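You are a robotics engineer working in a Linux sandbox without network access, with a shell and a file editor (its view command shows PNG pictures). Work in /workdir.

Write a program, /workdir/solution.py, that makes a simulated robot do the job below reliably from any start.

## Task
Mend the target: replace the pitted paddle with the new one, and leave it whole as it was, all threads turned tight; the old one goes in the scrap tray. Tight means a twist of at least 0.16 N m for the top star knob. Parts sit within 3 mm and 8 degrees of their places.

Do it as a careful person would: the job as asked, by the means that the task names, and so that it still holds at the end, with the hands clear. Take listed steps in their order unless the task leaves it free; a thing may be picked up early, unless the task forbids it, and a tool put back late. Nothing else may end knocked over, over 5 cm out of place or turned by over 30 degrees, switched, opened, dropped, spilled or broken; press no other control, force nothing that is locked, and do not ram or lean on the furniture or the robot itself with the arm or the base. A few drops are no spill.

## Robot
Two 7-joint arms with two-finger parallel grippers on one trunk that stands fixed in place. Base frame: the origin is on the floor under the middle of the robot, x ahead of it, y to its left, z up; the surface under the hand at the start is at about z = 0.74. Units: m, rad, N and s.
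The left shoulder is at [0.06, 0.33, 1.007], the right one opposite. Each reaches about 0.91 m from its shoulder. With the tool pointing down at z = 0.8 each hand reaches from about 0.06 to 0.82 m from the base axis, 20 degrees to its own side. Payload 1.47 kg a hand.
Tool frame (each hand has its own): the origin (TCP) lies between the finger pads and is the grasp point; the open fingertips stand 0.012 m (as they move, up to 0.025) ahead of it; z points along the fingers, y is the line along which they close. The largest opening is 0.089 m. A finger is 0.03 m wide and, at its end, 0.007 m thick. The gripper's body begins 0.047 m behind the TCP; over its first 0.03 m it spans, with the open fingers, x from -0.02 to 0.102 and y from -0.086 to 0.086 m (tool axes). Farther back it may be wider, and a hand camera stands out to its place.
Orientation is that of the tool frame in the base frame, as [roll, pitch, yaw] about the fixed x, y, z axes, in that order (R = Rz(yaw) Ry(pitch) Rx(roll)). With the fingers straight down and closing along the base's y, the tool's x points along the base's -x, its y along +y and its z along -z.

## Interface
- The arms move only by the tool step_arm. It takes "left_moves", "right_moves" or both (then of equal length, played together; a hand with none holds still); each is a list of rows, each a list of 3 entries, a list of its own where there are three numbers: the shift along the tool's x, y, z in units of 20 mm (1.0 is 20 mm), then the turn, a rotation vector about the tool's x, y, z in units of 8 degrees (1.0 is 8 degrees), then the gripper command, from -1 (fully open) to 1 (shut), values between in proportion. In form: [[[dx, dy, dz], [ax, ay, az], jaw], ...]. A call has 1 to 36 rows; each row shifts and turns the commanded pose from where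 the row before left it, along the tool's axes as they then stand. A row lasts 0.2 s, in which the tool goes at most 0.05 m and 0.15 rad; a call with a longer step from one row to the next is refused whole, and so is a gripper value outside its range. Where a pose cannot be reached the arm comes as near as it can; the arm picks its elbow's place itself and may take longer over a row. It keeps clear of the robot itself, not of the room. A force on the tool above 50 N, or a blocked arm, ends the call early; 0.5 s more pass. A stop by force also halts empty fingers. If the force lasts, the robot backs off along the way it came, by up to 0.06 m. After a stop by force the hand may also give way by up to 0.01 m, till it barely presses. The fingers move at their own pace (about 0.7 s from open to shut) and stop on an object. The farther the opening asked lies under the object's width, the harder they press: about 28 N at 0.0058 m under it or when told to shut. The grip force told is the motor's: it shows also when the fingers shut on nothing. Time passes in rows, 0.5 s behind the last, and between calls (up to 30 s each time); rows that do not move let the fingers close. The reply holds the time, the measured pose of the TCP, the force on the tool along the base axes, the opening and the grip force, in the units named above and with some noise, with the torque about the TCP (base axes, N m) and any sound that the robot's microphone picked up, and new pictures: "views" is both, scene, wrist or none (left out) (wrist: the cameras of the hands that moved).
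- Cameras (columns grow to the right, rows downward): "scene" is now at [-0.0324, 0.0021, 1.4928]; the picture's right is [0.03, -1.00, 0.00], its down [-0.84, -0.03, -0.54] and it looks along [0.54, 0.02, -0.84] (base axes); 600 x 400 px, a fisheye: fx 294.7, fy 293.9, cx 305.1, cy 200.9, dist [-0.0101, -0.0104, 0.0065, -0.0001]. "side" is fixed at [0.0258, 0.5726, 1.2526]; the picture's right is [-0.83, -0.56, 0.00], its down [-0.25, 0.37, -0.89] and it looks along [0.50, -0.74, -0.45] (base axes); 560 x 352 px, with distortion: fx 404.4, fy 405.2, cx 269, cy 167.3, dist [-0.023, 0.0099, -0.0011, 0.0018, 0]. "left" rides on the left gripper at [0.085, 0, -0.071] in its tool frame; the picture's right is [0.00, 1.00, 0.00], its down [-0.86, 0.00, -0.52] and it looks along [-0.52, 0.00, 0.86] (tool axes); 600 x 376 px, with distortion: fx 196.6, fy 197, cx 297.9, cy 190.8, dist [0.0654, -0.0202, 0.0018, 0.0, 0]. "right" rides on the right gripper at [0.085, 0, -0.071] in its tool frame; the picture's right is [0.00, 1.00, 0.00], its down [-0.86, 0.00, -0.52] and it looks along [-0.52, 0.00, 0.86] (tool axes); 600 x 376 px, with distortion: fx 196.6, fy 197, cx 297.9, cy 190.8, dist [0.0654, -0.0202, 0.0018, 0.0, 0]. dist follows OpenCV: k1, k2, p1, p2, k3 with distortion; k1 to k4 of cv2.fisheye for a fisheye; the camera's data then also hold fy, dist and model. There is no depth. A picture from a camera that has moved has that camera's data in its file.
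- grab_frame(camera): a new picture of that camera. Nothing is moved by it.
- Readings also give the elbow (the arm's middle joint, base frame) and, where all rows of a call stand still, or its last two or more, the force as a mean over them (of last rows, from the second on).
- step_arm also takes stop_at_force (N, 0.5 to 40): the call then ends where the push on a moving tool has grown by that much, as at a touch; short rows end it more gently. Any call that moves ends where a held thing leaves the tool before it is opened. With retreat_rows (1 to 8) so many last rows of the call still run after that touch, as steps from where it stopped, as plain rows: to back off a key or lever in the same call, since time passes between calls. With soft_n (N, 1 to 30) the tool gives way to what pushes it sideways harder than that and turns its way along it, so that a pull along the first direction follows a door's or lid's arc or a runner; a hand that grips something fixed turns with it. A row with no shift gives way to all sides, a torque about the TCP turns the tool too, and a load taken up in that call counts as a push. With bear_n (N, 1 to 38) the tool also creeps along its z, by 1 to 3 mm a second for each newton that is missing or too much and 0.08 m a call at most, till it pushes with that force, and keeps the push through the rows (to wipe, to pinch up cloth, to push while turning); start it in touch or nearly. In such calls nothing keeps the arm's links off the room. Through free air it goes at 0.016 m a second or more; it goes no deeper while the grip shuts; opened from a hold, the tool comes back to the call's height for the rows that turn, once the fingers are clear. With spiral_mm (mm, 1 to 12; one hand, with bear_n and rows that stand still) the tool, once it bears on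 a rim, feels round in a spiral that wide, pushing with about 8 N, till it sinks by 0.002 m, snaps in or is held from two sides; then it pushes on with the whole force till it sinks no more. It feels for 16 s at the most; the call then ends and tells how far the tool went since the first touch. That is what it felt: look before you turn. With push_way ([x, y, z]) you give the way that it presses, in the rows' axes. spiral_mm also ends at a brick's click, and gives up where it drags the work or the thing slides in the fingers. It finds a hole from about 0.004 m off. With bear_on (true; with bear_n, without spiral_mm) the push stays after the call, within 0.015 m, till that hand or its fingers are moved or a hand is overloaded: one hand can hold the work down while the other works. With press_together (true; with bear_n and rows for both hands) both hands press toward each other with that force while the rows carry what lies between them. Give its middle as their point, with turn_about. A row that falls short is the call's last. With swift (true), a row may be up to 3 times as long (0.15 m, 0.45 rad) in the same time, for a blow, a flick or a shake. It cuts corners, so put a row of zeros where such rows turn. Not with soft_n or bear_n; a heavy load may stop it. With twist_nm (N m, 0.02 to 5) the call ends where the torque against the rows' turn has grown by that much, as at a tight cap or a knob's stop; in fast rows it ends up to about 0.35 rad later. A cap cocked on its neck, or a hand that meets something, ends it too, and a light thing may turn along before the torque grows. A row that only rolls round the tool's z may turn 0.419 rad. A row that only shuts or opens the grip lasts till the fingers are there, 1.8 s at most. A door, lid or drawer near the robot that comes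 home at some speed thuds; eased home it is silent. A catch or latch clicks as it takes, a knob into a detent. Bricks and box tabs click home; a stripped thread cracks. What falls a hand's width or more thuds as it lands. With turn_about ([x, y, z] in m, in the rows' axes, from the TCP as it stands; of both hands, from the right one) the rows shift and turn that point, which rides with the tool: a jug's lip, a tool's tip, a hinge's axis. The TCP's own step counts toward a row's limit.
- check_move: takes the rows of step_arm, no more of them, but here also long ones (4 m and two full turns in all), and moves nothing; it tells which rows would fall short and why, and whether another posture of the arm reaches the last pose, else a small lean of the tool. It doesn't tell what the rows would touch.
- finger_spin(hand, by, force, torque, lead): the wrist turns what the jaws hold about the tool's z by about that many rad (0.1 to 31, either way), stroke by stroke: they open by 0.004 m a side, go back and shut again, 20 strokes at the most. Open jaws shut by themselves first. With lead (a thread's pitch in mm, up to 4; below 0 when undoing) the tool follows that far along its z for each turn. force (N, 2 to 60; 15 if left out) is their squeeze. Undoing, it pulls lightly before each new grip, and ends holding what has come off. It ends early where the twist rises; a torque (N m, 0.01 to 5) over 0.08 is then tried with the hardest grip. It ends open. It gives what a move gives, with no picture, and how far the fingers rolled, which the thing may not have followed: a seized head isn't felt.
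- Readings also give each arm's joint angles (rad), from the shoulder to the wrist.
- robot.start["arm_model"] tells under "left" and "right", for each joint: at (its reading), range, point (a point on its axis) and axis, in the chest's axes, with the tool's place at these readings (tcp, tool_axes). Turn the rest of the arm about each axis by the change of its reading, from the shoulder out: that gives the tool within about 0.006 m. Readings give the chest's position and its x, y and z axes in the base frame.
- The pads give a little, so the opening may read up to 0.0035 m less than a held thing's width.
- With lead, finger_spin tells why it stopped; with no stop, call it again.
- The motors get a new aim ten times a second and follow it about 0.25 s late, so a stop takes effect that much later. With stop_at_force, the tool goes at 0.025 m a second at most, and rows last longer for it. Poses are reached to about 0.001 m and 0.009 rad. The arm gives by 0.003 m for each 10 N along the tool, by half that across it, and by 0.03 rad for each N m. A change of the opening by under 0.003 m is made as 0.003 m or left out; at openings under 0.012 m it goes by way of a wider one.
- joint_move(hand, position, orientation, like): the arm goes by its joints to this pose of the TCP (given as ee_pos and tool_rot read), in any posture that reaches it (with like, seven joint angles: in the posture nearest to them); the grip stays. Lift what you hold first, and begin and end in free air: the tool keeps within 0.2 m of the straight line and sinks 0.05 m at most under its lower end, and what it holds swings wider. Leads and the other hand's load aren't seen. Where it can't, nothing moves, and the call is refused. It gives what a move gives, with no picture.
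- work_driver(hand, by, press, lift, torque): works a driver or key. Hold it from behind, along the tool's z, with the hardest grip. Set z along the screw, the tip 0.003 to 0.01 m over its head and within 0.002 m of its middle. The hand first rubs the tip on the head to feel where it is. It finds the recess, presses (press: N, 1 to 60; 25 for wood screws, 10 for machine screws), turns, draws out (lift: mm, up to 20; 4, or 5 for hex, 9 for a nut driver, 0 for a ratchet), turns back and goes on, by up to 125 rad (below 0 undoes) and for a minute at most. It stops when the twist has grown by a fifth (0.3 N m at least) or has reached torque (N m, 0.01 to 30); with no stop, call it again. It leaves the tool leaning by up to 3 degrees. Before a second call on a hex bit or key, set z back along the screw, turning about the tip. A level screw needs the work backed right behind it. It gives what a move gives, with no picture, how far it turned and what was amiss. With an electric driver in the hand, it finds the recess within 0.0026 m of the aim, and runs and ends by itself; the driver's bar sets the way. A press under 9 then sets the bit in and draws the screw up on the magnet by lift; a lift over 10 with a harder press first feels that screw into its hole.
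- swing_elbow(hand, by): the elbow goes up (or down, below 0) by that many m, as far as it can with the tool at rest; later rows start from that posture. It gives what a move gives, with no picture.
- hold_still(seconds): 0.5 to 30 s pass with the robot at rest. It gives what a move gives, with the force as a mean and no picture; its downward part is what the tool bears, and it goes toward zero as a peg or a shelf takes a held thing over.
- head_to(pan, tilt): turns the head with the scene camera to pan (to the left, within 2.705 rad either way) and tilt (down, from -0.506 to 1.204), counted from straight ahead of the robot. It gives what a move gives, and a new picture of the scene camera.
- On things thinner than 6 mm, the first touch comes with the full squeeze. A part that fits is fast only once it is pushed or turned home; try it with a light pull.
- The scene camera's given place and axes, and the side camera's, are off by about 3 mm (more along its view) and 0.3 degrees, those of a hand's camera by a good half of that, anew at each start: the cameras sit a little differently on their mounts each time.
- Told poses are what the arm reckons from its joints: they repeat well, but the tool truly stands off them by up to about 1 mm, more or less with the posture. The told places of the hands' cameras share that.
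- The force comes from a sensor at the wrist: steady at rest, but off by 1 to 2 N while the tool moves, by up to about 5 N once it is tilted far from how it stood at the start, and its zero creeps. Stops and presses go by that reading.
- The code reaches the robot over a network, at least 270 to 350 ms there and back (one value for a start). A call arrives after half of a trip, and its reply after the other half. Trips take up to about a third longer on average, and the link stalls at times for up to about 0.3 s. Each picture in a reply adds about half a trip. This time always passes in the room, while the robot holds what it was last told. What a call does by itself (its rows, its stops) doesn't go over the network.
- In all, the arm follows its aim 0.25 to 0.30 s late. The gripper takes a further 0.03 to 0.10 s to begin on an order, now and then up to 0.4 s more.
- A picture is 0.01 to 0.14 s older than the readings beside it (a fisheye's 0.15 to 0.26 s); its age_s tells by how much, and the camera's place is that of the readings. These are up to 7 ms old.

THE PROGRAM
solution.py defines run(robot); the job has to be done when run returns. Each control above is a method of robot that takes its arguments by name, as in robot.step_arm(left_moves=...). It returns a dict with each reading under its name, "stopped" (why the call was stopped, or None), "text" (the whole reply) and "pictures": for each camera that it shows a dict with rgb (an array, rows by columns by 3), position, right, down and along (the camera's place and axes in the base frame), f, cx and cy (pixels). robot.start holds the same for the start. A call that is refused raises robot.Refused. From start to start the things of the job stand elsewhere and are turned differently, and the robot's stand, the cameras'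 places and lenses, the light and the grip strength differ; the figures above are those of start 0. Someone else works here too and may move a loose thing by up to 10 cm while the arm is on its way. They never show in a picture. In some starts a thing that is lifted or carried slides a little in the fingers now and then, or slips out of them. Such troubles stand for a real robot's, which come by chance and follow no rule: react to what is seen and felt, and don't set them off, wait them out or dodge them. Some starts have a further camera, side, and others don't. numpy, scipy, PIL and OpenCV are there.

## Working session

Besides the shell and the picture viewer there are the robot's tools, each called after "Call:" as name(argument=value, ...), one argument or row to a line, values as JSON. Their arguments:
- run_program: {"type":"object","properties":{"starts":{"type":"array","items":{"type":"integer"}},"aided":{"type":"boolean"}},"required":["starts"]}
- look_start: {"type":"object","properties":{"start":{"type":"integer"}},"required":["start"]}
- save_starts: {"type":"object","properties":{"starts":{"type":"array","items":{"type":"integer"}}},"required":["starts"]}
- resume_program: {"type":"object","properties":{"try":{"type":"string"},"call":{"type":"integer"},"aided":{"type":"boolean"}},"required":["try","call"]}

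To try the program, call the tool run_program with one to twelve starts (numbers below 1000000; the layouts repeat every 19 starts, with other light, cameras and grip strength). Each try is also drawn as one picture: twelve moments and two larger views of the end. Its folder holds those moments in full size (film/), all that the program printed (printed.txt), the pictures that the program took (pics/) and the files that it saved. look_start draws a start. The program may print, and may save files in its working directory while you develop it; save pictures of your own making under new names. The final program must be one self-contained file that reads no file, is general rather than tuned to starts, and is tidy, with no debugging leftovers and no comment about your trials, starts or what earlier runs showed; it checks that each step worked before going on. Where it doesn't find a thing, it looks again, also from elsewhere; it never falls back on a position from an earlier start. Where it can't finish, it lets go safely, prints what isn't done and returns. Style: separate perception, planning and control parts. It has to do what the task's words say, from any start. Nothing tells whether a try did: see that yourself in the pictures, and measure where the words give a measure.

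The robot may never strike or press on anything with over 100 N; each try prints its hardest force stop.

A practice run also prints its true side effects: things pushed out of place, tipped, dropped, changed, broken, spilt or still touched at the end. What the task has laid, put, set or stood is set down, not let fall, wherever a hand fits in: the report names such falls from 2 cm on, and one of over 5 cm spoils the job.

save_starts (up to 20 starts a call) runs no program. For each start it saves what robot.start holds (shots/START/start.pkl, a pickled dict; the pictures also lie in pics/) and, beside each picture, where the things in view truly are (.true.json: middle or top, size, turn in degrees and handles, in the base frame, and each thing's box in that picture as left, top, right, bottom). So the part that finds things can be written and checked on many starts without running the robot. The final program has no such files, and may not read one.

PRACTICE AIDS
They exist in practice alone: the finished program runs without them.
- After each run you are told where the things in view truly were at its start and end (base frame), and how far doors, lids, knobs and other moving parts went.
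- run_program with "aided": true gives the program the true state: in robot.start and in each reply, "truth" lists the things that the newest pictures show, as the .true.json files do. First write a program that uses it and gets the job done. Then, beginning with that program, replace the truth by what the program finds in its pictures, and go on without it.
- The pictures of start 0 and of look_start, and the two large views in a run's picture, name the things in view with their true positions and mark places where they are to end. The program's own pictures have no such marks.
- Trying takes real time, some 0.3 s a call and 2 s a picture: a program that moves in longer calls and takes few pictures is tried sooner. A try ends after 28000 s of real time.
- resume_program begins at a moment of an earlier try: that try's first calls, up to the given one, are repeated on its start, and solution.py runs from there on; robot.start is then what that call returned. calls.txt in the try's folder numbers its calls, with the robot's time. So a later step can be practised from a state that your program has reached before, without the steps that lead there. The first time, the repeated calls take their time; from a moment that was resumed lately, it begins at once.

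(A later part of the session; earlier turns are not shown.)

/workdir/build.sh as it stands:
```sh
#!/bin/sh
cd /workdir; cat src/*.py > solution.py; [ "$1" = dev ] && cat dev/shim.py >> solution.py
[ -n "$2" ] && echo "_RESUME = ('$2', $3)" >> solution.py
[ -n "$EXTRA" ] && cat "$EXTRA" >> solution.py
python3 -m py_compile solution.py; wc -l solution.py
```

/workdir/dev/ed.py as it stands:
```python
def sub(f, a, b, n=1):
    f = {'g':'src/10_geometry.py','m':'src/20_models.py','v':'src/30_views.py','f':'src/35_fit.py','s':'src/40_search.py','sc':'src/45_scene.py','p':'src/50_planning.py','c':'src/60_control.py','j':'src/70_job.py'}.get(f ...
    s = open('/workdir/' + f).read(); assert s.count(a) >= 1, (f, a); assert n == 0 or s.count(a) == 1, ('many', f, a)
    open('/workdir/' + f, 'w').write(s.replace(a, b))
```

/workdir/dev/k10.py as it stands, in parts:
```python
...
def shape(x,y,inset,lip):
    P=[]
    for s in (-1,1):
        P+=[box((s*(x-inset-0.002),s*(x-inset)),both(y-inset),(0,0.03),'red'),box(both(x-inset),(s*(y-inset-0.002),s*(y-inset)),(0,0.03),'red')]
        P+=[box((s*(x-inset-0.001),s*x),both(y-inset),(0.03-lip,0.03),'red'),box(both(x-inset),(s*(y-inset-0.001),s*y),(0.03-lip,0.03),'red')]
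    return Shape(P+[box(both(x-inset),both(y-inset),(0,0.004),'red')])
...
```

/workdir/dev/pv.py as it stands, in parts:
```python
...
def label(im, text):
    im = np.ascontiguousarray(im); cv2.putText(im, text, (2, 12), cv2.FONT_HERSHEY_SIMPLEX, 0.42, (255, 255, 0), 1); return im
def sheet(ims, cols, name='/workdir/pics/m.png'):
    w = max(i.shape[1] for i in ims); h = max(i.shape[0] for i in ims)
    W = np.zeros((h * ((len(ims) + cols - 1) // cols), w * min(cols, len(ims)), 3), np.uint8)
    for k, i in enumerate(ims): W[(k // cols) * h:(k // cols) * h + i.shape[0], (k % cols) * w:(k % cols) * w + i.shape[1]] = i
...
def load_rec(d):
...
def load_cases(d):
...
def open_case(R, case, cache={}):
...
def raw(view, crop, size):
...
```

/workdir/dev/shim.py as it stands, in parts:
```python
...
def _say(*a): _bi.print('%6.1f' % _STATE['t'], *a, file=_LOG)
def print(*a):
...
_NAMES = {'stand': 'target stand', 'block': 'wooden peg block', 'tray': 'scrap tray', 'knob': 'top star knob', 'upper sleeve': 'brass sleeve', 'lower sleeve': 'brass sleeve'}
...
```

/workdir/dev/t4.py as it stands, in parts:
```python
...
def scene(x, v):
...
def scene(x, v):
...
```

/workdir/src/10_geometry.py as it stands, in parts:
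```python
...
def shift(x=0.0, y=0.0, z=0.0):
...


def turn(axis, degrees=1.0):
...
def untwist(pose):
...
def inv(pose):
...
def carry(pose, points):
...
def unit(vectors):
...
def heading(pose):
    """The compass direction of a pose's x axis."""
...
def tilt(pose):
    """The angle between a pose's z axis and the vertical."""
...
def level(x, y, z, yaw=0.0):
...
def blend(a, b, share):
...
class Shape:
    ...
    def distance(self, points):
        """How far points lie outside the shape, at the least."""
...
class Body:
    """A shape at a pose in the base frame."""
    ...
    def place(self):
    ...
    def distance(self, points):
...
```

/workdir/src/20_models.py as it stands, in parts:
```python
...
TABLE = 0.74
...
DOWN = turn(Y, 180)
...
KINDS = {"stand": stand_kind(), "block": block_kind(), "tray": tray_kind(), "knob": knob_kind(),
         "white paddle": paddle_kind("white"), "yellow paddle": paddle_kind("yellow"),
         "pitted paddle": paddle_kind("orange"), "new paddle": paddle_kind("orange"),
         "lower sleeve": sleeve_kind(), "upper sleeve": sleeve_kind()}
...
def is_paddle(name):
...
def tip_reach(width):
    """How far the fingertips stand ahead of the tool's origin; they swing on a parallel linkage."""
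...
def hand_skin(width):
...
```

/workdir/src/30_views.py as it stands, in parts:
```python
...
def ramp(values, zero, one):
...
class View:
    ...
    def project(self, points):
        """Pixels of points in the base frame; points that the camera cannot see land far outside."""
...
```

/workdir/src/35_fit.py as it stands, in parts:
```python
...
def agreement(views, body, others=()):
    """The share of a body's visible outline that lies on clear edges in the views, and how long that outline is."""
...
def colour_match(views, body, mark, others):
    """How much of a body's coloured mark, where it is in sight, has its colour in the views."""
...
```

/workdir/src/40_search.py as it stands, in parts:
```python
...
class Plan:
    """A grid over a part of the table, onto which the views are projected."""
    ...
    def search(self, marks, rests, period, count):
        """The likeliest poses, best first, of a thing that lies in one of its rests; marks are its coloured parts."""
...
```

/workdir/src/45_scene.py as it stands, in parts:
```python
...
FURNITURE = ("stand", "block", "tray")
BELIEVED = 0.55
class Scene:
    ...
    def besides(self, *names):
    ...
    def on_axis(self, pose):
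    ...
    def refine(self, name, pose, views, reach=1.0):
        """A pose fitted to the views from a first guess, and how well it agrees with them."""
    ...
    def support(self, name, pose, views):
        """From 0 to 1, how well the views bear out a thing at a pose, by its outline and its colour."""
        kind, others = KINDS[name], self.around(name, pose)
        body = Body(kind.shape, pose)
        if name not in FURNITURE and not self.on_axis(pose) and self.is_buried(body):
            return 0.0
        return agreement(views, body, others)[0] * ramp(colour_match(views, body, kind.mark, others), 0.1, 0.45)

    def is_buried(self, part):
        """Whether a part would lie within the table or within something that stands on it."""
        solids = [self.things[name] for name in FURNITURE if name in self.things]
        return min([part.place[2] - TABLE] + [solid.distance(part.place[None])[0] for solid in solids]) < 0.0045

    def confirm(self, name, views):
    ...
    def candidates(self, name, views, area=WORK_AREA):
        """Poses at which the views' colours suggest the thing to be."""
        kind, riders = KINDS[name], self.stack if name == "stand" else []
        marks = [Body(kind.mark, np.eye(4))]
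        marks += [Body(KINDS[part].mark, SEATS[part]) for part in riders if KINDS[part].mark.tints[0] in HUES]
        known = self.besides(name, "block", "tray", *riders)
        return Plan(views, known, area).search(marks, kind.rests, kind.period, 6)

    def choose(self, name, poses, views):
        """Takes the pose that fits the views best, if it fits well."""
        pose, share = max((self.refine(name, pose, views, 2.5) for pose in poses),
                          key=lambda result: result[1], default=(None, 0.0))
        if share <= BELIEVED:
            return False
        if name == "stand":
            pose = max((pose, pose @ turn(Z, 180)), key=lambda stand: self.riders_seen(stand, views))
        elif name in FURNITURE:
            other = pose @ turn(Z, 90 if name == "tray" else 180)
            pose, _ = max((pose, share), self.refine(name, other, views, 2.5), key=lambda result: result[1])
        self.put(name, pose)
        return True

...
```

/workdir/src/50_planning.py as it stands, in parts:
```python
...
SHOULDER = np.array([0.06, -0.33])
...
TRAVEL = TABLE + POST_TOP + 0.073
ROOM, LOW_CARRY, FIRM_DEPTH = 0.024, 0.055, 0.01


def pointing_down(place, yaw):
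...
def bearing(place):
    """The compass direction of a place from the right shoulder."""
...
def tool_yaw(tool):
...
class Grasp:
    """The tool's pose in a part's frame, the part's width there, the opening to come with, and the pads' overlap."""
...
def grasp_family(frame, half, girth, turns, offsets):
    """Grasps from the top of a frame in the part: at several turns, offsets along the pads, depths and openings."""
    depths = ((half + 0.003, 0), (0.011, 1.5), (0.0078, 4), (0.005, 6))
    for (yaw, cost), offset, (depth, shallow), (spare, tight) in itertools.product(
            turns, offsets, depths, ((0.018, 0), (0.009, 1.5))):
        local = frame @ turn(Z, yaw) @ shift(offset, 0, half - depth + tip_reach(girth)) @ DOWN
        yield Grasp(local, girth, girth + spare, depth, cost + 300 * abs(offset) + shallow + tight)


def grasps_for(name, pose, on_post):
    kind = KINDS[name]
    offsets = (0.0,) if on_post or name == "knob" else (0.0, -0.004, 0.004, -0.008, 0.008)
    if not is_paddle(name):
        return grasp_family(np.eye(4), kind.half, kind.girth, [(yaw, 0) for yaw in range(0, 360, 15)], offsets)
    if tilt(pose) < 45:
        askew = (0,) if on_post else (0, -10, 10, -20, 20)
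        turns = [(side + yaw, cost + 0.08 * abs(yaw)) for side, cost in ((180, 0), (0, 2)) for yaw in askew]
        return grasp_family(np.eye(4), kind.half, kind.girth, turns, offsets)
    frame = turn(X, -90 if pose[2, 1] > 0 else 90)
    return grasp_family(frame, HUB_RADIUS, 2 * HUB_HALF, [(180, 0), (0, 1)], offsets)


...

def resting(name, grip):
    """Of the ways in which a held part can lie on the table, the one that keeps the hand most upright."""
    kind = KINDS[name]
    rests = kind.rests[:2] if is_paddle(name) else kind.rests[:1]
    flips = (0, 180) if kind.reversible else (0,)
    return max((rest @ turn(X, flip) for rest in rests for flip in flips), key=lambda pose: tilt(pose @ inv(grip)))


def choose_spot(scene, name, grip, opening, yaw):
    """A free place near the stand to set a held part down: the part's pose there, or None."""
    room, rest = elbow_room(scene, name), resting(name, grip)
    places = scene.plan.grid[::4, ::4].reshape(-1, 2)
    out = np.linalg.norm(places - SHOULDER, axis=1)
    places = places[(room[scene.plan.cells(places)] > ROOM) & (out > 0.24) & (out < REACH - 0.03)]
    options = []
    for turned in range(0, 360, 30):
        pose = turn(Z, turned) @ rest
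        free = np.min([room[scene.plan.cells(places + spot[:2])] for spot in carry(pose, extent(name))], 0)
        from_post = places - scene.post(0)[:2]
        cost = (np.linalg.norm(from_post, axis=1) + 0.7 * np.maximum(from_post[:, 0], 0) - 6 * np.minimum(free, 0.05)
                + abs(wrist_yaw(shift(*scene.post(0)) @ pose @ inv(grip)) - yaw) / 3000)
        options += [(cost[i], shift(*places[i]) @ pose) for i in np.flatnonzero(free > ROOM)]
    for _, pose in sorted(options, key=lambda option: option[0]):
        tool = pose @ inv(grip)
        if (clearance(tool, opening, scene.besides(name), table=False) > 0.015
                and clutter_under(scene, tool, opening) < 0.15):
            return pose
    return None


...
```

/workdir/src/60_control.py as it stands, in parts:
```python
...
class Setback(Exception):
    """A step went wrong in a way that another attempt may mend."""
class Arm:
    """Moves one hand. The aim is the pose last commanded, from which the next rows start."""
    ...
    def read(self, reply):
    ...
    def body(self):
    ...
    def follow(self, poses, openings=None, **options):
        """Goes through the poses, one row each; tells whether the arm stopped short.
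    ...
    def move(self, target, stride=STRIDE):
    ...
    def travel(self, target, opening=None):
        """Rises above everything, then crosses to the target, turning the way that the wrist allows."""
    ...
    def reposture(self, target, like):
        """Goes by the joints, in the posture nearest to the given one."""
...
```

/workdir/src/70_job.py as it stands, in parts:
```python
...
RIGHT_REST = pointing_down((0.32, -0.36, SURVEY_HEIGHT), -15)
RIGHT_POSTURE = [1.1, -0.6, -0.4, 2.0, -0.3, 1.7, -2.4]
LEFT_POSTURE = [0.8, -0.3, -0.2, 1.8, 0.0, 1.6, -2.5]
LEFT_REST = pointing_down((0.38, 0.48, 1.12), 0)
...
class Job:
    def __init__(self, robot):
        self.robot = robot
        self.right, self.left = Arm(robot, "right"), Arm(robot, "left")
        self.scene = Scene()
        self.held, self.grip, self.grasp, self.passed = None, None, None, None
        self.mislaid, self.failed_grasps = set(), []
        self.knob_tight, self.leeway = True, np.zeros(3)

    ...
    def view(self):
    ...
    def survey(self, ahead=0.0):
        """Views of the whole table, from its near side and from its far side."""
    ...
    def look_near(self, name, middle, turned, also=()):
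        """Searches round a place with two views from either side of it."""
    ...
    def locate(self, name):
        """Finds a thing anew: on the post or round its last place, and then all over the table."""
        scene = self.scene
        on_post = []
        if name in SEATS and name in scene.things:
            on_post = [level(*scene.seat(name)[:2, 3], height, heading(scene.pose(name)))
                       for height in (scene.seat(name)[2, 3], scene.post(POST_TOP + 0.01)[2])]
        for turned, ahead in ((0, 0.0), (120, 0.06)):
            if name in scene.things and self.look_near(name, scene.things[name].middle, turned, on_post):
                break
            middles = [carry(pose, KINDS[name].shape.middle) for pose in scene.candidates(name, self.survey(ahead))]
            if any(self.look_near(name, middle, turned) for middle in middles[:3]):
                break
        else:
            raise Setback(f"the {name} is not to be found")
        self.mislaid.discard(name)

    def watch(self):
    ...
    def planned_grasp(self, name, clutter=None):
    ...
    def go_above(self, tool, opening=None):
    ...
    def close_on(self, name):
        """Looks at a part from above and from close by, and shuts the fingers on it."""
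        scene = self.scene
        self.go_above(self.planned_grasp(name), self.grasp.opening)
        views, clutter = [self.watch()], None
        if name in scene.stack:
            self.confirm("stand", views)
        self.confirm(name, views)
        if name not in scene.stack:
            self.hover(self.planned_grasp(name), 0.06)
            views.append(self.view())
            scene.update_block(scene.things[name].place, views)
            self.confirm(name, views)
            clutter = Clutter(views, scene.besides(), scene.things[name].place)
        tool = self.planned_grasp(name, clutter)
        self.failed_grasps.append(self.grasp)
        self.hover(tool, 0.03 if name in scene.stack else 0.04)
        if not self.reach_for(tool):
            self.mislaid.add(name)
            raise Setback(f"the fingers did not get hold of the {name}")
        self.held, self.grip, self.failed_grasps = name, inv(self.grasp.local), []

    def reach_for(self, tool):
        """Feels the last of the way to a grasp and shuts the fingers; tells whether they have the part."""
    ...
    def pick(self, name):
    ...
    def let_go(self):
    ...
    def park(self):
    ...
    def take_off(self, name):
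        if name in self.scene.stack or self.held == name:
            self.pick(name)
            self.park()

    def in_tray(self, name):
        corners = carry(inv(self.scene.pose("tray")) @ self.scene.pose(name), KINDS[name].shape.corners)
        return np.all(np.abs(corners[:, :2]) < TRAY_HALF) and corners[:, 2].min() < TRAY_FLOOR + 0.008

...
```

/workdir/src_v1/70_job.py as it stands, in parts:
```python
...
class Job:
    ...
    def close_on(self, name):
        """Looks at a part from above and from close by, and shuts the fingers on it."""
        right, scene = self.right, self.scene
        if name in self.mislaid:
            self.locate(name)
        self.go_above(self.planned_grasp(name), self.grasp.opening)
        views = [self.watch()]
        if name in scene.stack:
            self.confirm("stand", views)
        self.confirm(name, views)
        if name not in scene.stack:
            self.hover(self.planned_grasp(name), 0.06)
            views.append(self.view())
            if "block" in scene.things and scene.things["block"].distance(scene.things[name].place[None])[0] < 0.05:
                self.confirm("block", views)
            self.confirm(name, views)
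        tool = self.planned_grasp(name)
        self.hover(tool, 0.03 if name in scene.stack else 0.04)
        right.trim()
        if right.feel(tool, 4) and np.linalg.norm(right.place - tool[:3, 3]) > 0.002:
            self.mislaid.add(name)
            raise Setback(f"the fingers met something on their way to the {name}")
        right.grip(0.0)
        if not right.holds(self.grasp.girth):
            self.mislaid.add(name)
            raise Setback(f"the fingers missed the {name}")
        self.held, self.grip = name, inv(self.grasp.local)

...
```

```bash
cd /workdir; cat > dev/srch2.py <<'E'
exec(open('/workdir/dev/pv.py').read())
TN={'upper sleeve':'brass sleeve','knob':'top star knob','yellow paddle':'yellow paddle','new paddle':'new paddle'}
ims=[]
for spec in sys.argv[2:]:
    name=sys.argv[1]; d,i,j=spec.split(':'); d='runs/'+d; i,j=int(i),int(j); R=load_rec(d); V={}
    for c in load_cases(d):
        for v in (c[1][2] if c[0]=='refine' else [c[1][1]]):
            if v[1] in (i,j) and v[1] not in V: V[v[1]]=v; st=c[2]
    sc,(views,),_=open_case(R,('x',[[V[i],V[j]]],st,None))
    a=np.array([t for t in R[j][2]['truth'] if t['name']==TN[name] and 'centre' in t and t['centre'][2]<0.785][0]['centre'])
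    print(spec,a)
    for p in sc.candidates(name,views,[(x-0.2,x+0.2) for x in a[:2]+(0.04,-0.05)]):
        q,s=sc.refine(name,p,views,2.5); print('   ',p[:3,3],round(tilt(p)),'->',q[:3,3],round(tilt(q)),round(s,2),np.round(agreement(views,Body(KINDS[name].shape,q),sc.besides(name)),2))
    for v in views:
        c=v.project(a).astype(int); ims.append(label(raw(v,(max(c[0]-40,0),max(c[1]-40,0),c[0]+40,c[1]+40),200),spec))
sheet(ims,6)
E
python3 dev/srch2.py knob 018_start20:86:93 018_start20:195:197 018_start21:118:128 018_start25:71:78 018_start26:77:87 018_start28:174:177 018_start31:207:209 018_start35:182:184 019_start41:111:113
```

```text
018_start20:86:93 [ 0.252 -0.001  0.754]
    [ 0.14  -0.002  0.756] 90 -> [ 0.141 -0.003  0.756] 90 0.0 [ 0. 90.]
    [0.143 0.001 0.756] 90 -> [0.143 0.001 0.756] 90 0.0 [ 0. 77.]
    [ 0.182 -0.221  0.756] 90 -> [ 0.182 -0.22   0.754] 91 0.28 [ 0.28 89.  ]
    [ 0.137 -0.077  0.756] 90 -> [ 0.138 -0.078  0.756] 90 0.09 [ 0.09 88.  ]
    [0.179 0.148 0.756] 90 -> [0.178 0.153 0.756] 109 0.45 [ 0.45 77.  ]
    [ 0.149 -0.005  0.756] 90 -> [ 0.15  -0.005  0.756] 90 0.0 [ 0. 92.]
018_start20:195:197 [ 0.252 -0.001  0.754]
    [0.248 0.013 0.756] 90 -> [0.247 0.005 0.756] 70 0.62 [ 0.62 90.  ]
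    [0.251 0.001 0.756] 90 -> [0.252 0.    0.759] 88 0.67 [  0.67 107.  ]
    [0.254 0.013 0.756] 90 -> [0.252 0.01  0.755] 90 0.58 [ 0.58 96.  ]
    [ 0.179 -0.152  0.756] 90 -> [ 0.177 -0.153  0.755] 112 0.48 [ 0.48 91.  ]
    [ 0.179 -0.026  0.756] 90 -> [ 0.176 -0.028  0.749] 91 0.28 [ 0.28 94.  ]
    [ 0.179 -0.035  0.756] 90 -> [ 0.176 -0.034  0.754] 113 0.48 [ 0.48 95.  ]
018_start21:118:128 [ 0.336 -0.024  0.754]
    [ 0.23  -0.1    0.756] 90 -> [ 0.229 -0.097  0.749] 92 0.2 [ 0.2 84. ]
    [ 0.338 -0.022  0.756] 90 -> [ 0.338 -0.026  0.762] 86 0.45 [ 0.45 85.  ]
    [ 0.329 -0.016  0.756] 90 -> [ 0.335 -0.025  0.761] 83 0.63 [ 0.63 76.  ]
    [ 0.338 -0.016  0.756] 90 -> [ 0.338 -0.019  0.752] 88 0.46 [ 0.46 81.  ]
    [ 0.224 -0.103  0.756] 90 -> [ 0.228 -0.109  0.755] 103 0.44 [ 0.44 94.  ]
    [ 0.332 -0.013  0.754] 180 -> [ 0.337 -0.022  0.76 ] 172 0.59 [ 0.59 70.  ]
018_start25:71:78 [ 0.346 -0.192  0.754]
    [ 0.357 -0.19   0.756] 90 -> [ 0.355 -0.194  0.765] 103 0.71 [ 0.71 82.  ]
    [ 0.348 -0.193  0.756] 90 -> [ 0.348 -0.193  0.758] 90 0.62 [ 0.62 85.  ]
    [ 0.348 -0.19   0.756] 90 -> [ 0.344 -0.191  0.761] 70 0.79 [ 0.79 84.  ]
    [ 0.357 -0.196  0.756] 90 -> [ 0.353 -0.194  0.763] 101 0.73 [ 0.73 79.  ]
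    [ 0.228 -0.292  0.756] 90 -> [ 0.225 -0.289  0.754] 93 0.36 [ 0.36 81.  ]
    [ 0.225 -0.286  0.756] 90 -> [ 0.225 -0.29   0.751] 88 0.22 [ 0.22 79.  ]
018_start26:77:87 [ 0.264 -0.013  0.754]
    [ 0.272 -0.011  0.756] 90 -> [ 0.267 -0.013  0.761] 91 0.59 [ 0.59 94.  ]
    [ 0.263 -0.014  0.756] 90 -> [ 0.265 -0.014  0.759] 87 0.62 [  0.62 100.  ]
    [ 0.263 -0.011  0.756] 90 -> [ 0.261 -0.012  0.761] 73 0.71 [ 0.71 90.  ]
    [ 0.263 -0.014  0.756] 90 -> [ 0.262 -0.012  0.756] 99 0.62 [ 0.62 91.  ]
    [ 0.176 -0.218  0.756] 90 -> [ 0.172 -0.214  0.752] 90 0.31 [ 0.31 77.  ]
    [ 0.104 -0.212  0.756] 90 -> [ 0.104 -0.214  0.756] 90 0.0 [ 0. 78.]
018_start28:174:177 [ 0.371 -0.12   0.754]
    [ 0.37  -0.118  0.754] 0 -> [ 0.372 -0.119  0.755] 1 0.95 [ 0.95 92.  ]
    [ 0.37  -0.118  0.754] 180 -> [ 0.372 -0.119  0.767] 174 0.96 [ 0.96 97.  ]
    [ 0.37  -0.118  0.756] 90 -> [ 0.371 -0.118  0.759] 91 0.52 [  0.52 105.  ]
    [ 0.37  -0.118  0.754] 180 -> [ 0.372 -0.119  0.767] 173 0.95 [ 0.95 98.  ]
    [ 0.427 -0.226  0.756] 90 -> [ 0.428 -0.229  0.756] 108 0.0 [ 0.59 99.  ]
    [ 0.433 -0.232  0.754] 180 -> [ 0.432 -0.233  0.756] 174 0.0 [ 0.47 92.  ]
018_start31:207:209 [ 0.446 -0.192  0.754]
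    [ 0.439 -0.178  0.756] 90 -> [ 0.438 -0.181  0.747] 87 0.32 [ 0.44 99.  ]
    [ 0.43  -0.187  0.756] 90 -> [ 0.429 -0.189  0.759] 90 0.28 [  0.41 117.  ]
    [ 0.442 -0.19   0.754] 180 -> [ 0.445 -0.193  0.766] 172 0.21 [  0.95 103.  ]
    [ 0.442 -0.19   0.756] 90 -> [ 0.443 -0.188  0.762] 89 0.32 [  0.56 107.  ]
018_start35:182:184 [ 0.433 -0.143  0.754]
    [ 0.432 -0.141  0.756] 90 -> [ 0.434 -0.141  0.756] 88 0.5 [ 0.5 66. ]
    [ 0.435 -0.144  0.756] 90 -> [ 0.431 -0.14   0.754] 97 0.6 [ 0.6 63. ]
    [ 0.429 -0.144  0.756] 90 -> [ 0.435 -0.145  0.765] 88 0.62 [ 0.62 82.  ]
    [ 0.426 -0.153  0.756] 90 -> [ 0.425 -0.15   0.754] 85 0.47 [ 0.47 67.  ]
    [0.525 0.006 0.754] 180 -> [0.522 0.007 0.76 ] 173 0.16 [ 0.45 66.  ]
    [0.528 0.006 0.756] 90 -> [0.528 0.006 0.754] 91 0.21 [ 0.43 67.  ]
019_start41:111:113 [ 0.396 -0.155  0.754]
    [ 0.395 -0.147  0.756] 90 -> [ 0.396 -0.146  0.759] 85 0.46 [  0.46 103.  ]
    [ 0.398 -0.15   0.756] 90 -> [ 0.398 -0.151  0.761] 90 0.56 [ 0.56 98.  ]
    [ 0.395 -0.15   0.754] 180 -> [ 0.395 -0.151  0.754] 178 0.4 [ 0.4 82. ]
    [ 0.617 -0.033  0.754] 0 -> [ 0.618 -0.038  0.758] 3 0.54 [ 0.54 91.  ]
    [ 0.398 -0.147  0.756] 90 -> [ 0.394 -0.151  0.751] 88 0.47 [  0.47 100.  ]
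    [ 0.617 -0.216  0.756] 90 -> [ 0.617 -0.212  0.758] 102 0.61 [ 0.61 85.  ]
(600, 1200, 3)
```

View /workdir/pics/m.png

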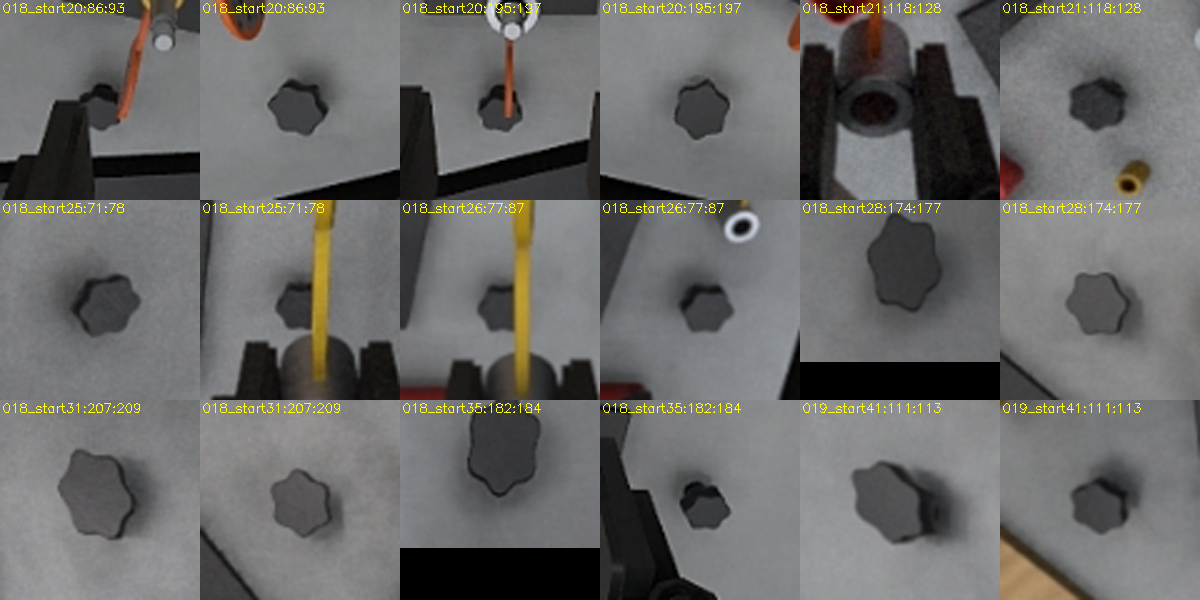

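```bash
cd /workdir; python3 - <<'E'
exec(open('/workdir/dev/ed.py').read())
sub('sc','''        if name not in FURNITURE and not self.on_axis(pose) and self.is_buried(body):
            return 0.0
        return agreement(views, body, others)[0] * ramp(colour_match(views, body, kind.mark, others), 0.1, 0.45)

    def is_buried(self, part):
        """Whether a part would lie within the table or within something that stands on it."""
        solids = [self.things[name] for name in FURNITURE if name in self.things]
        return min([part.place[2] - TABLE] + [solid.distance(part.place[None])[0] for solid in solids]) < 0.0045
''','''        share = agreement(views, body, others)[0]
        if name != "knob":
            share *= ramp(colour_match(views, body, kind.mark, others), 0.1, 0.45)
        if name in FURNITURE or self.on_axis(pose):
            return share
        buried, afloat = self.height(body.place[None]) < 0.0045, self.height(carry(pose, kind.shape.corners)) > 0.004
        return 0.0 if buried else 0.8 * share if afloat else share

    def height(self, points):
        """The least distance of some points from the table and from what stands on it."""
        solids = [self.things[name] for name in FURNITURE if name in self.things]
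        return np.min([points[:, 2] - TABLE] + [solid.distance(points) for solid in solids])
''')
sub('sc','''        return Plan(views, known, area).search(marks, kind.rests, kind.period, 6)
''','''        plan = Plan(views, known, area)
        if name in FURNITURE or is_paddle(name):
            return plan.search(marks, kind.rests, kind.period, 6)
        return [pose for rest in kind.rests for pose in plan.search(marks, [rest], kind.period, 4)]
''')
sub('sc','''        if share <= BELIEVED:
            return False
''','''        if share <= BELIEVED + 0.1:
            return False
''')
E
OMP_NUM_THREADS=1 python3 dev/srch.py '01[89]' 'upper sleeve,knob'
```

```text
Counter({('knob', 'ok'): 237, ('upper sleeve', 'ok'): 78, ('knob', 'none'): 5, ('knob', 'wrong'): 1}) Counter({('knob', '[0]'): 222, ('upper sleeve', '[0]'): 78, ('knob', '[2]'): 14, ('knob', '[]'): 5, ('knob', '[6]'): 1, ('knob', '[1]'): 1})
018_start20 86 93 knob [] none [ 0.251 -0.     0.753]
018_start26 111 121 knob [] none [ 0.265 -0.012  0.753]
019_start41 76 86 knob [6] wrong [ 0.396 -0.156  0.766]
019_start41 171 173 knob [] none [ 0.396 -0.155  0.753]
019_start42 77 87 knob [] none [ 0.288 -0.084  0.753]
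019_start55 93 103 knob [] none [ 0.337 -0.011  0.752]
```

```bash
cd /workdir; cat > /tmp/extra.py <<'E'
def _main(robot):
    job = Job(robot); right = job.right
    job.left.reposture(LEFT_REST, LEFT_POSTURE); right.reposture(RIGHT_REST, RIGHT_POSTURE)
    right.travel(pointing_down((0.45, -0.2, 1.05), -160))
    for xy in ((0.395, -0.177), (0.474, -0.22), (0.47, -0.07), (0.55, -0.1), (0.63, -0.04), (0.58, -0.155)):
        for lean in (90, 65):
            out = []
            for dy in (-60, -30, 0, 30, 60):
                top = pointing_down((*xy, TRAVEL), bearing(xy) - 180 + dy)
                leaning = level(*top[:3, 3], 0) @ turn(Z, bearing(xy) + dy) @ turn(Y, -lean) @ turn(Z, 180) @ DOWN
                leaning = leaning @ shift(z=-0.022)
                poses = [top, blend(top, leaning, 0.5), leaning, shift(z=0.866 - TRAVEL) @ leaning, shift(z=0.866 - TRAVEL) @ leaning @ shift(z=-0.05)]
                rows, end = [], right.aim
                for p in poses:
                    rows.append((untwist(inv(end) @ p) / Arm.UNITS).reshape(2, 3).tolist() + [-1]); end = p
                t = robot._r.check_move(right_moves=rows)['text']
                _say(xy, lean, dy, leaning[:3, 2].round(2), leaning[:3, 0].round(2), t[:260].replace('\n', ' / '))
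E
EXTRA=/tmp/extra.py ./build.sh dev
```

```text
1849 solution.py
```

Call:
run_program(
  starts=[50],
)

```text
start 50: the program ran to its end; ended at 30 s after 63 calls; force stops 0; side effects: none; picture: runs/020_start50/film.png
truly, at the start (base frame, m): target stand middle [0.532, -0.103, 0.826], turned -55.0 degrees; white paddle middle [0.555, -0.136, 0.789], turned -55.0 degrees; brass sleeve middle [0.532, -0.103, 0.813], turned -55.0 degrees; new paddle middle [0.453, -0.315, 0.773], turned -105.0 degrees; brass sleeve middle [0.532, -0.102, 0.861], turned -55.0 degrees; yellow paddle middle [0.555, -0.136, 0.884], turned -55.0 degrees; top star knob middle [0.532, -0.103, 0.914], turned -55.0 degrees; pitted paddle middle [0.509, -0.07, 0.836], turned 125.0 degrees; scrap tray top [0.535, 0.14, 0.744], turned -90.0 degrees; scrap tray middle [0.535, 0.14, 0.755], turned -90.0 degrees; wooden peg block middle [0.51, -0.311, 0.765], turned -90.0 degrees
truly, at the end (base frame, m): target stand middle [0.532, -0.103, 0.826], turned -55.0 degrees; white paddle middle [0.555, -0.136, 0.789], turned -55.0 degrees; brass sleeve middle [0.532, -0.103, 0.813], turned -55.0 degrees; new paddle middle [0.453, -0.315, 0.773], turned -105.0 degrees; brass sleeve middle [0.532, -0.102, 0.861], turned -55.0 degrees; yellow paddle middle [0.555, -0.136, 0.884], turned -55.0 degrees; top star knob middle [0.532, -0.103, 0.914], turned -55.0 degrees; pitted paddle middle [0.509, -0.07, 0.836], turned 125.0 degrees; scrap tray top [0.535, 0.14, 0.744], turned -90.0 degrees; wooden peg block middle [0.51, -0.311, 0.765], turned -90.0 degrees; patch pack middle [0.445, -0.43, 0.749], turned -86.0 degrees; mop box middle [0.545, -0.43, 0.748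], turned -86.0 degrees; target leaflet middle [0.823, -0.151, 0.873], turned -94.0 degrees
truly, parts that move: mailer left inner wall turns from 90 (shut) to 0 (open) degrees: 0 at the start, 0 to 0 on the way, 0 at the end
```

```bash
cd /workdir; grep -v "^ *[0-9.]* *#\| off " runs/020_start50/trace.txt | cut -c8-260 | head -3;  grep -v "^ *[0-9.]* *#\| off " runs/020_start50/trace.txt | sed 's/\[.*\] \[[^]]*\] \([a-zA-Z]\)/\1/' | cut -c8-150 | awk '{ok=($0 ~ /short|not/)?"X":"ok"; printf "%s%s %s %s:%s  ", (NR%5==1?"\n" $1 $2:""), "", $3,$4,ok}'
```

```text
(0.395, -0.177) 90 -60 [ 0.81 -0.58 -0.  ] [ 0. -0.  1.] every row is in reach
(0.395, -0.177) 90 -30 [ 1.  -0.1 -0. ] [ 0. -0.  1.] right hand would fall short: row 5 (row 5: the arm would meet the robot's body; short by 0.029 m and 0.0 rad; another posture of the arm reaches the last pose)
(0.395, -0.177) 90 0 [ 0.91  0.42 -0.  ] [0. 0. 1.] right hand would fall short: row 3, 4, 5 (row 3: the arm would meet the robot's body; short by 0.004 m and 0.279 rad; no clear posture reaches the last pose from here; it does with the tool turned by [

(0.395,-0.177) 90 -60:ok   90 -30:X   90 0:X   90 30:X   90 60:ok  
(0.395,-0.177) 65 -60:ok   65 -30:ok   65 0:X   65 30:ok   65 60:ok  
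(0.474,-0.22) 90 -60:ok   90 -30:ok   90 0:X   90 30:ok   90 60:ok  
(0.474,-0.22) 65 -60:ok   65 -30:ok   65 0:ok   65 30:ok   65 60:ok  
(0.47,-0.07) 90 -60:ok   90 -30:ok   90 0:ok   90 30:ok   90 60:ok  
(0.47,-0.07) 65 -60:ok   65 -30:ok   65 0:ok   65 30:ok   65 60:ok  
(0.55,-0.1) 90 -60:ok   90 -30:ok   90 0:ok   90 30:ok   90 60:ok  
(0.55,-0.1) 65 -60:ok   65 -30:ok   65 0:ok   65 30:ok   65 60:ok  
(0.63,-0.04) 90 -60:ok   90 -30:ok   90 0:ok   90 30:ok   90 60:ok  
(0.63,-0.04) 65 -60:ok   65 -30:ok   65 0:ok   65 30:ok   65 60:ok  
(0.58,-0.155) 90 -60:ok   90 -30:ok   90 0:ok   90 30:ok   90 60:ok  
(0.58,-0.155) 65 -60:ok   65 -30:ok   65 0:ok   65 30:ok   65 60:ok  
ENDcpu 0 :ok  
```

```bash
cd /workdir; cat > /tmp/extra.py <<'E'
def _main(robot):
    job = Job(robot); right = job.right
    job.left.reposture(LEFT_REST, LEFT_POSTURE); right.reposture(RIGHT_REST, RIGHT_POSTURE)
    right.travel(pointing_down((0.45, -0.2, 1.05), -160))
    for xy in ((0.26, -0.15), (0.27, 0.0), (0.36, -0.12), (0.36, -0.3), (0.45, -0.03), (0.55, -0.24), (0.62, -0.15)):
        for lean in (-30, 50):
            out = []
            for dy in range(-150, 181, 30):
                top = pointing_down((*xy, TRAVEL), bearing(xy) - 180 + dy)
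                leaning = level(*top[:3, 3], 0) @ turn(Z, bearing(xy) + dy) @ turn(Y, -lean) @ turn(Z, 180) @ DOWN
                leaning = leaning @ shift(z=-0.022)
                poses = [pointing_down((*xy, TRAVEL), bearing(xy) - 180), pointing_down((*xy, TRAVEL), bearing(xy) - 180 + dy / 2), top, leaning, shift(z=0.75 - TRAVEL) @ leaning, shift(z=0.75 - TRAVEL) @ leaning @ shift(z=-0.05)]
                rows, end = [], right.aim
                for p in poses:
                    rows.append((untwist(inv(end) @ p) / Arm.UNITS).reshape(2, 3).tolist() + [-1]); end = p
                t = robot._r.check_move(right_moves=rows)['text']
                out.append('%d:%s' % (dy, 'ok' if 'every row' in t else 'body' if 'body' in t else 'X'))
            _say('RES', xy, lean, *out)
E
EXTRA=/tmp/extra.py ./build.sh dev
```

```text
1850 solution.py
```

Call:
run_program(
  starts=[50],
  aided=true,
)

```text
start 50: the program ran to its end; ended at 67 s after 171 calls; force stops 0; side effects: none; picture: runs/021_start50/film.png
truly, at the start (base frame, m): target stand middle [0.532, -0.103, 0.826], turned -55.0 degrees; white paddle middle [0.555, -0.136, 0.789], turned -55.0 degrees; brass sleeve middle [0.532, -0.103, 0.813], turned -55.0 degrees; new paddle middle [0.453, -0.315, 0.773], turned -105.0 degrees; brass sleeve middle [0.532, -0.102, 0.861], turned -55.0 degrees; yellow paddle middle [0.555, -0.136, 0.884], turned -55.0 degrees; top star knob middle [0.532, -0.103, 0.914], turned -55.0 degrees; pitted paddle middle [0.509, -0.07, 0.836], turned 125.0 degrees; scrap tray top [0.535, 0.14, 0.744], turned -90.0 degrees; scrap tray middle [0.535, 0.14, 0.755], turned -90.0 degrees; wooden peg block middle [0.51, -0.311, 0.765], turned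 -90.0 degrees
truly, at the end (base frame, m): target stand middle [0.532, -0.103, 0.826], turned -55.0 degrees; white paddle middle [0.555, -0.136, 0.789], turned -55.0 degrees; brass sleeve middle [0.532, -0.103, 0.813], turned -55.0 degrees; new paddle middle [0.453, -0.315, 0.773], turned -105.0 degrees; brass sleeve middle [0.532, -0.102, 0.861], turned -55.0 degrees; yellow paddle middle [0.555, -0.136, 0.884], turned -55.0 degrees; top star knob middle [0.532, -0.103, 0.914], turned -55.0 degrees; pitted paddle middle [0.509, -0.07, 0.836], turned 125.0 degrees; scrap tray top [0.535, 0.14, 0.744], turned -90.0 degrees; wooden peg block middle [0.51, -0.311, 0.765], turned -90.0 degrees; patch pack middle [0.445, -0.43, 0.749], turned -86.0 degrees; mop box middle [0.545, -0.43, 0.748], turned -86.0 degrees; target leaflet middle [0.823, -0.151, 0.873], turned -94.0 degrees
truly, parts that move: mailer left inner wall turns from 90 (shut) to 0 (open) degrees: 0 at the start, 0 to 0 on the way, 0 at the end
```

```bash
cd /workdir; grep RES runs/021_start50/trace.txt | cut -c12-
```

```text
(0.26, -0.15) -30 -150:body -120:ok -90:ok -60:ok -30:ok 0:ok 30:ok 60:ok 90:ok 120:ok 150:X 180:X
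(0.26, -0.15) 50 -150:ok -120:ok -90:ok -60:ok -30:X 0:body 30:body 60:ok 90:ok 120:ok 150:ok 180:ok
(0.27, 0.0) -30 -150:ok -120:ok -90:ok -60:ok -30:ok 0:ok 30:ok 60:ok 90:ok 120:ok 150:ok 180:ok
(0.27, 0.0) 50 -150:ok -120:ok -90:ok -60:ok -30:ok 0:ok 30:ok 60:ok 90:ok 120:ok 150:ok 180:X
(0.36, -0.12) -30 -150:ok -120:ok -90:ok -60:ok -30:ok 0:ok 30:ok 60:ok 90:ok 120:ok 150:ok 180:ok
(0.36, -0.12) 50 -150:ok -120:ok -90:ok -60:ok -30:ok 0:ok 30:ok 60:ok 90:ok 120:ok 150:ok 180:ok
(0.36, -0.3) -30 -150:ok -120:ok -90:ok -60:ok -30:ok 0:ok 30:ok 60:ok 90:ok 120:ok 150:ok 180:ok
(0.36, -0.3) 50 -150:ok -120:ok -90:ok -60:ok -30:X 0:X 30:X 60:ok 90:ok 120:ok 150:ok 180:ok
(0.45, -0.03) -30 -150:ok -120:ok -90:ok -60:ok -30:ok 0:ok 30:ok 60:ok 90:ok 120:ok 150:ok 180:ok
(0.45, -0.03) 50 -150:X -120:ok -90:ok -60:ok -30:ok 0:ok 30:ok 60:ok 90:ok 120:ok 150:X 180:X
(0.55, -0.24) -30 -150:ok -120:ok -90:ok -60:ok -30:ok 0:ok 30:ok 60:ok 90:ok 120:ok 150:ok 180:ok
(0.55, -0.24) 50 -150:X -120:ok -90:ok -60:ok -30:ok 0:ok 30:ok 60:ok 90:ok 120:ok 150:X 180:X
(0.62, -0.15) -30 -150:ok -120:ok -90:ok -60:ok -30:X 0:X 30:X 60:ok 90:ok 120:ok 150:ok 180:ok
(0.62, -0.15) 50 -150:X -120:X -90:ok -60:ok -30:ok 0:ok 30:ok 60:ok 90:ok 120:X 150:X 180:X
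```

```bash
cd /workdir; python3 - <<'E'
exec(open('/workdir/dev/ed.py').read())
sub('p','''ROOM, LOW_CARRY, FIRM_DEPTH = 0.024, 0.055, 0.01
''','''ROOM, LOW_CARRY, FIRM_DEPTH = 0.024, 0.055, 0.01
LEAN_BACK, LEAN_AHEAD = 30, 50
''')
sub('p','''def grasps_for(name, pose, on_post):
    kind = KINDS[name]
''','''def righting_grasps(kind, pose):
    """Grasps of a fallen round part, with the hand leaning back so that it can raise the part by leaning ahead."""
    if tilt(pose) > 135:
        yaws, girth, offset = heading(pose) + 30 + np.arange(0, 360, 60), 0.9 * kind.girth, 0.006
    else:
        top = heading(pose @ turn(Y, -90))
        yaws, girth, offset = (top, top + 180) if kind.reversible else (top,), kind.girth, 0.002 * kind.reversible
    ground = max(TABLE, carry(pose, kind.shape.corners)[:, 2].min() - 0.0015)
    for yaw, (spare, tight) in itertools.product(yaws, OPENINGS):
        tips = level(*pose[:2, 3], ground + 0.009, yaw) @ shift(-offset) @ turn(Y, LEAN_BACK) @ turn(Z, 180) @ DOWN
        yield Grasp(inv(pose) @ tips @ shift(z=-tip_reach(girth)), girth, girth + spare, FIRM_DEPTH, tight)


def grasps_for(name, pose, on_post):
    kind = KINDS[name]
    if not is_paddle(name) and tilt(pose) > 45:
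        return righting_grasps(kind, pose)
''')
sub('p','''    for (yaw, cost), offset, (depth, shallow), (spare, tight) in itertools.product(
            turns, offsets, depths, ((0.018, 0), (0.009, 1.5))):
''','''    for (yaw, cost), offset, (depth, shallow), (spare, tight) in itertools.product(turns, offsets, depths, OPENINGS):
''')
sub('p','''LEAN_BACK, LEAN_AHEAD = 30, 50
''','''LEAN_BACK, LEAN_AHEAD = 30, 50
OPENINGS = (0.018, 0), (0.009, 1.5)
''')
sub('p','''def resting(name, grip):
    """Of the ways in which a held part can lie on the table, the one that keeps the hand most upright."""
    kind = KINDS[name]
''','''def needs_righting(name, grip):
    """Whether a round part is held otherwise than from its top."""
    return not is_paddle(name) and tilt(grip) < 150


def resting(name, grip):
    """The pose on the table that suits a held part: one that rights it, else one that keeps the hand most upright."""
    kind = KINDS[name]
    if needs_righting(name, grip):
        tool = turn(Y, -LEAN_AHEAD) @ turn(Z, 180) @ DOWN
        pose = tool @ grip
        lowest = min(carry(pose, kind.shape.corners)[:, 2].min(), carry(tool, hand_skin(kind.girth))[:, 2].min())
        return shift(*-pose[:2, 3], TABLE - lowest) @ pose
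''')
sub('p','''        options += [(cost[i], shift(*places[i]) @ pose) for i in np.flatnonzero(free > ROOM)]
''','''        if needs_righting(name, grip):
            cost += 0.5 * np.abs(unit(places - SHOULDER) @ (pose @ inv(grip))[:2, 2] - 0.2)
        options += [(cost[i], shift(*places[i]) @ pose) for i in np.flatnonzero(free > ROOM)]
''')
sub('j','''        self.pick(name)
        if is_paddle(name) and abs''','''        self.pick(name)
        if needs_righting(name, self.grip):
            self.park()
            self.mislaid.add(name)
            raise Setback(f"the {name} had fallen over and has to be picked up anew")
        if is_paddle(name) and abs''')
sub('j','''        self.go_above(self.planned_grasp(name), self.grasp.opening)
        views''','''        tool = self.planned_grasp(name)
        self.go_above(pointing_down(tool[:3, 3], tool_yaw(tool)), self.grasp.opening)
        views''')
# locate
sub('j','''        for turned, ahead in ((0, 0.0), (120, 0.06)):
            if name in scene.things and self.look_near(name, scene.things[name].middle, turned, on_post):
                break
            middles = [carry(pose, KINDS[name].shape.middle) for pose in scene.candidates(name, self.survey(ahead))]
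            if any(self.look_near(name, middle, turned) for middle in middles[:3]):
                break
        else:
            raise Setback(f"the {name} is not to be found")
        self.mislaid.discard(name)
''','''        if not any(self.look_near(name, middle, turned, on_post)
                   for turned, ahead in ((0, 0.0), (120, 0.06)) for middle in self.likely_places(name, ahead)):
            raise Setback(f"the {name} is not to be found")
        self.mislaid.discard(name)
        self.doubted.add(name)

    def likely_places(self, name, ahead):
        """Where to look for a thing: at its last place and all over the table; a doubted place comes last."""
        last = [self.scene.things[name].middle] if name in self.scene.things else []
        if name not in self.doubted:
            yield from last
        for pose in self.scene.candidates(name, self.survey(ahead))[:3]:
            yield carry(pose, KINDS[name].shape.middle)
        if name in self.doubted:
            yield from last
''')
sub('j','''        self.mislaid, self.failed_grasps = set(), []
''','''        self.mislaid, self.doubted, self.failed_grasps = set(), set(), []
''')
sub('j','''        self.held, self.grip, self.failed_grasps = name, inv(self.grasp.local), []
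''','''        self.held, self.grip, self.failed_grasps = name, inv(self.grasp.local), []
        self.doubted.discard(name)
''')
E
cat > /tmp/extra.py <<'E'
def _drop(job, name, height, lean=0):
    job.pick(name)
    pose = choose_spot(job.scene, name, job.grip, job.grasp.opening, job.right.yaw)
    tool = shift(z=height) @ pose @ turn(Y, lean) @ inv(job.grip)
    job.go_above(tool); job.right.move(tool); job.let_go(); job.right.follow([job.right.aim] * 5); job.go_above(job.right.aim); job.view()
    _say('DROP', name, height, [(t['centre'], t['yaw'], t['tilt']) for t in _STATE['truth'] if t['name'] == _NAMES[name] and t['centre'][2] < 0.79], pose[:3, 3])
    job.mislaid.add(name)
_steps = Job.steps
def _st(self):
    s = _steps(self); k = int(abs(self.robot.start['right_ee_pos'][0]) * 1e4) % 3
    return s[:1] + [('drop knob', lambda: _drop(self, 'knob', (0.03, 0.06, 0.1)[k], 8)), s[2], ('drop sleeve', lambda: _drop(self, 'upper sleeve', (0.06, 0.1, 0.03)[k], 15))] + s[4:]
Job.steps = _st
E
EXTRA=/tmp/extra.py ./build.sh dev
```

```text
1884 solution.py
```

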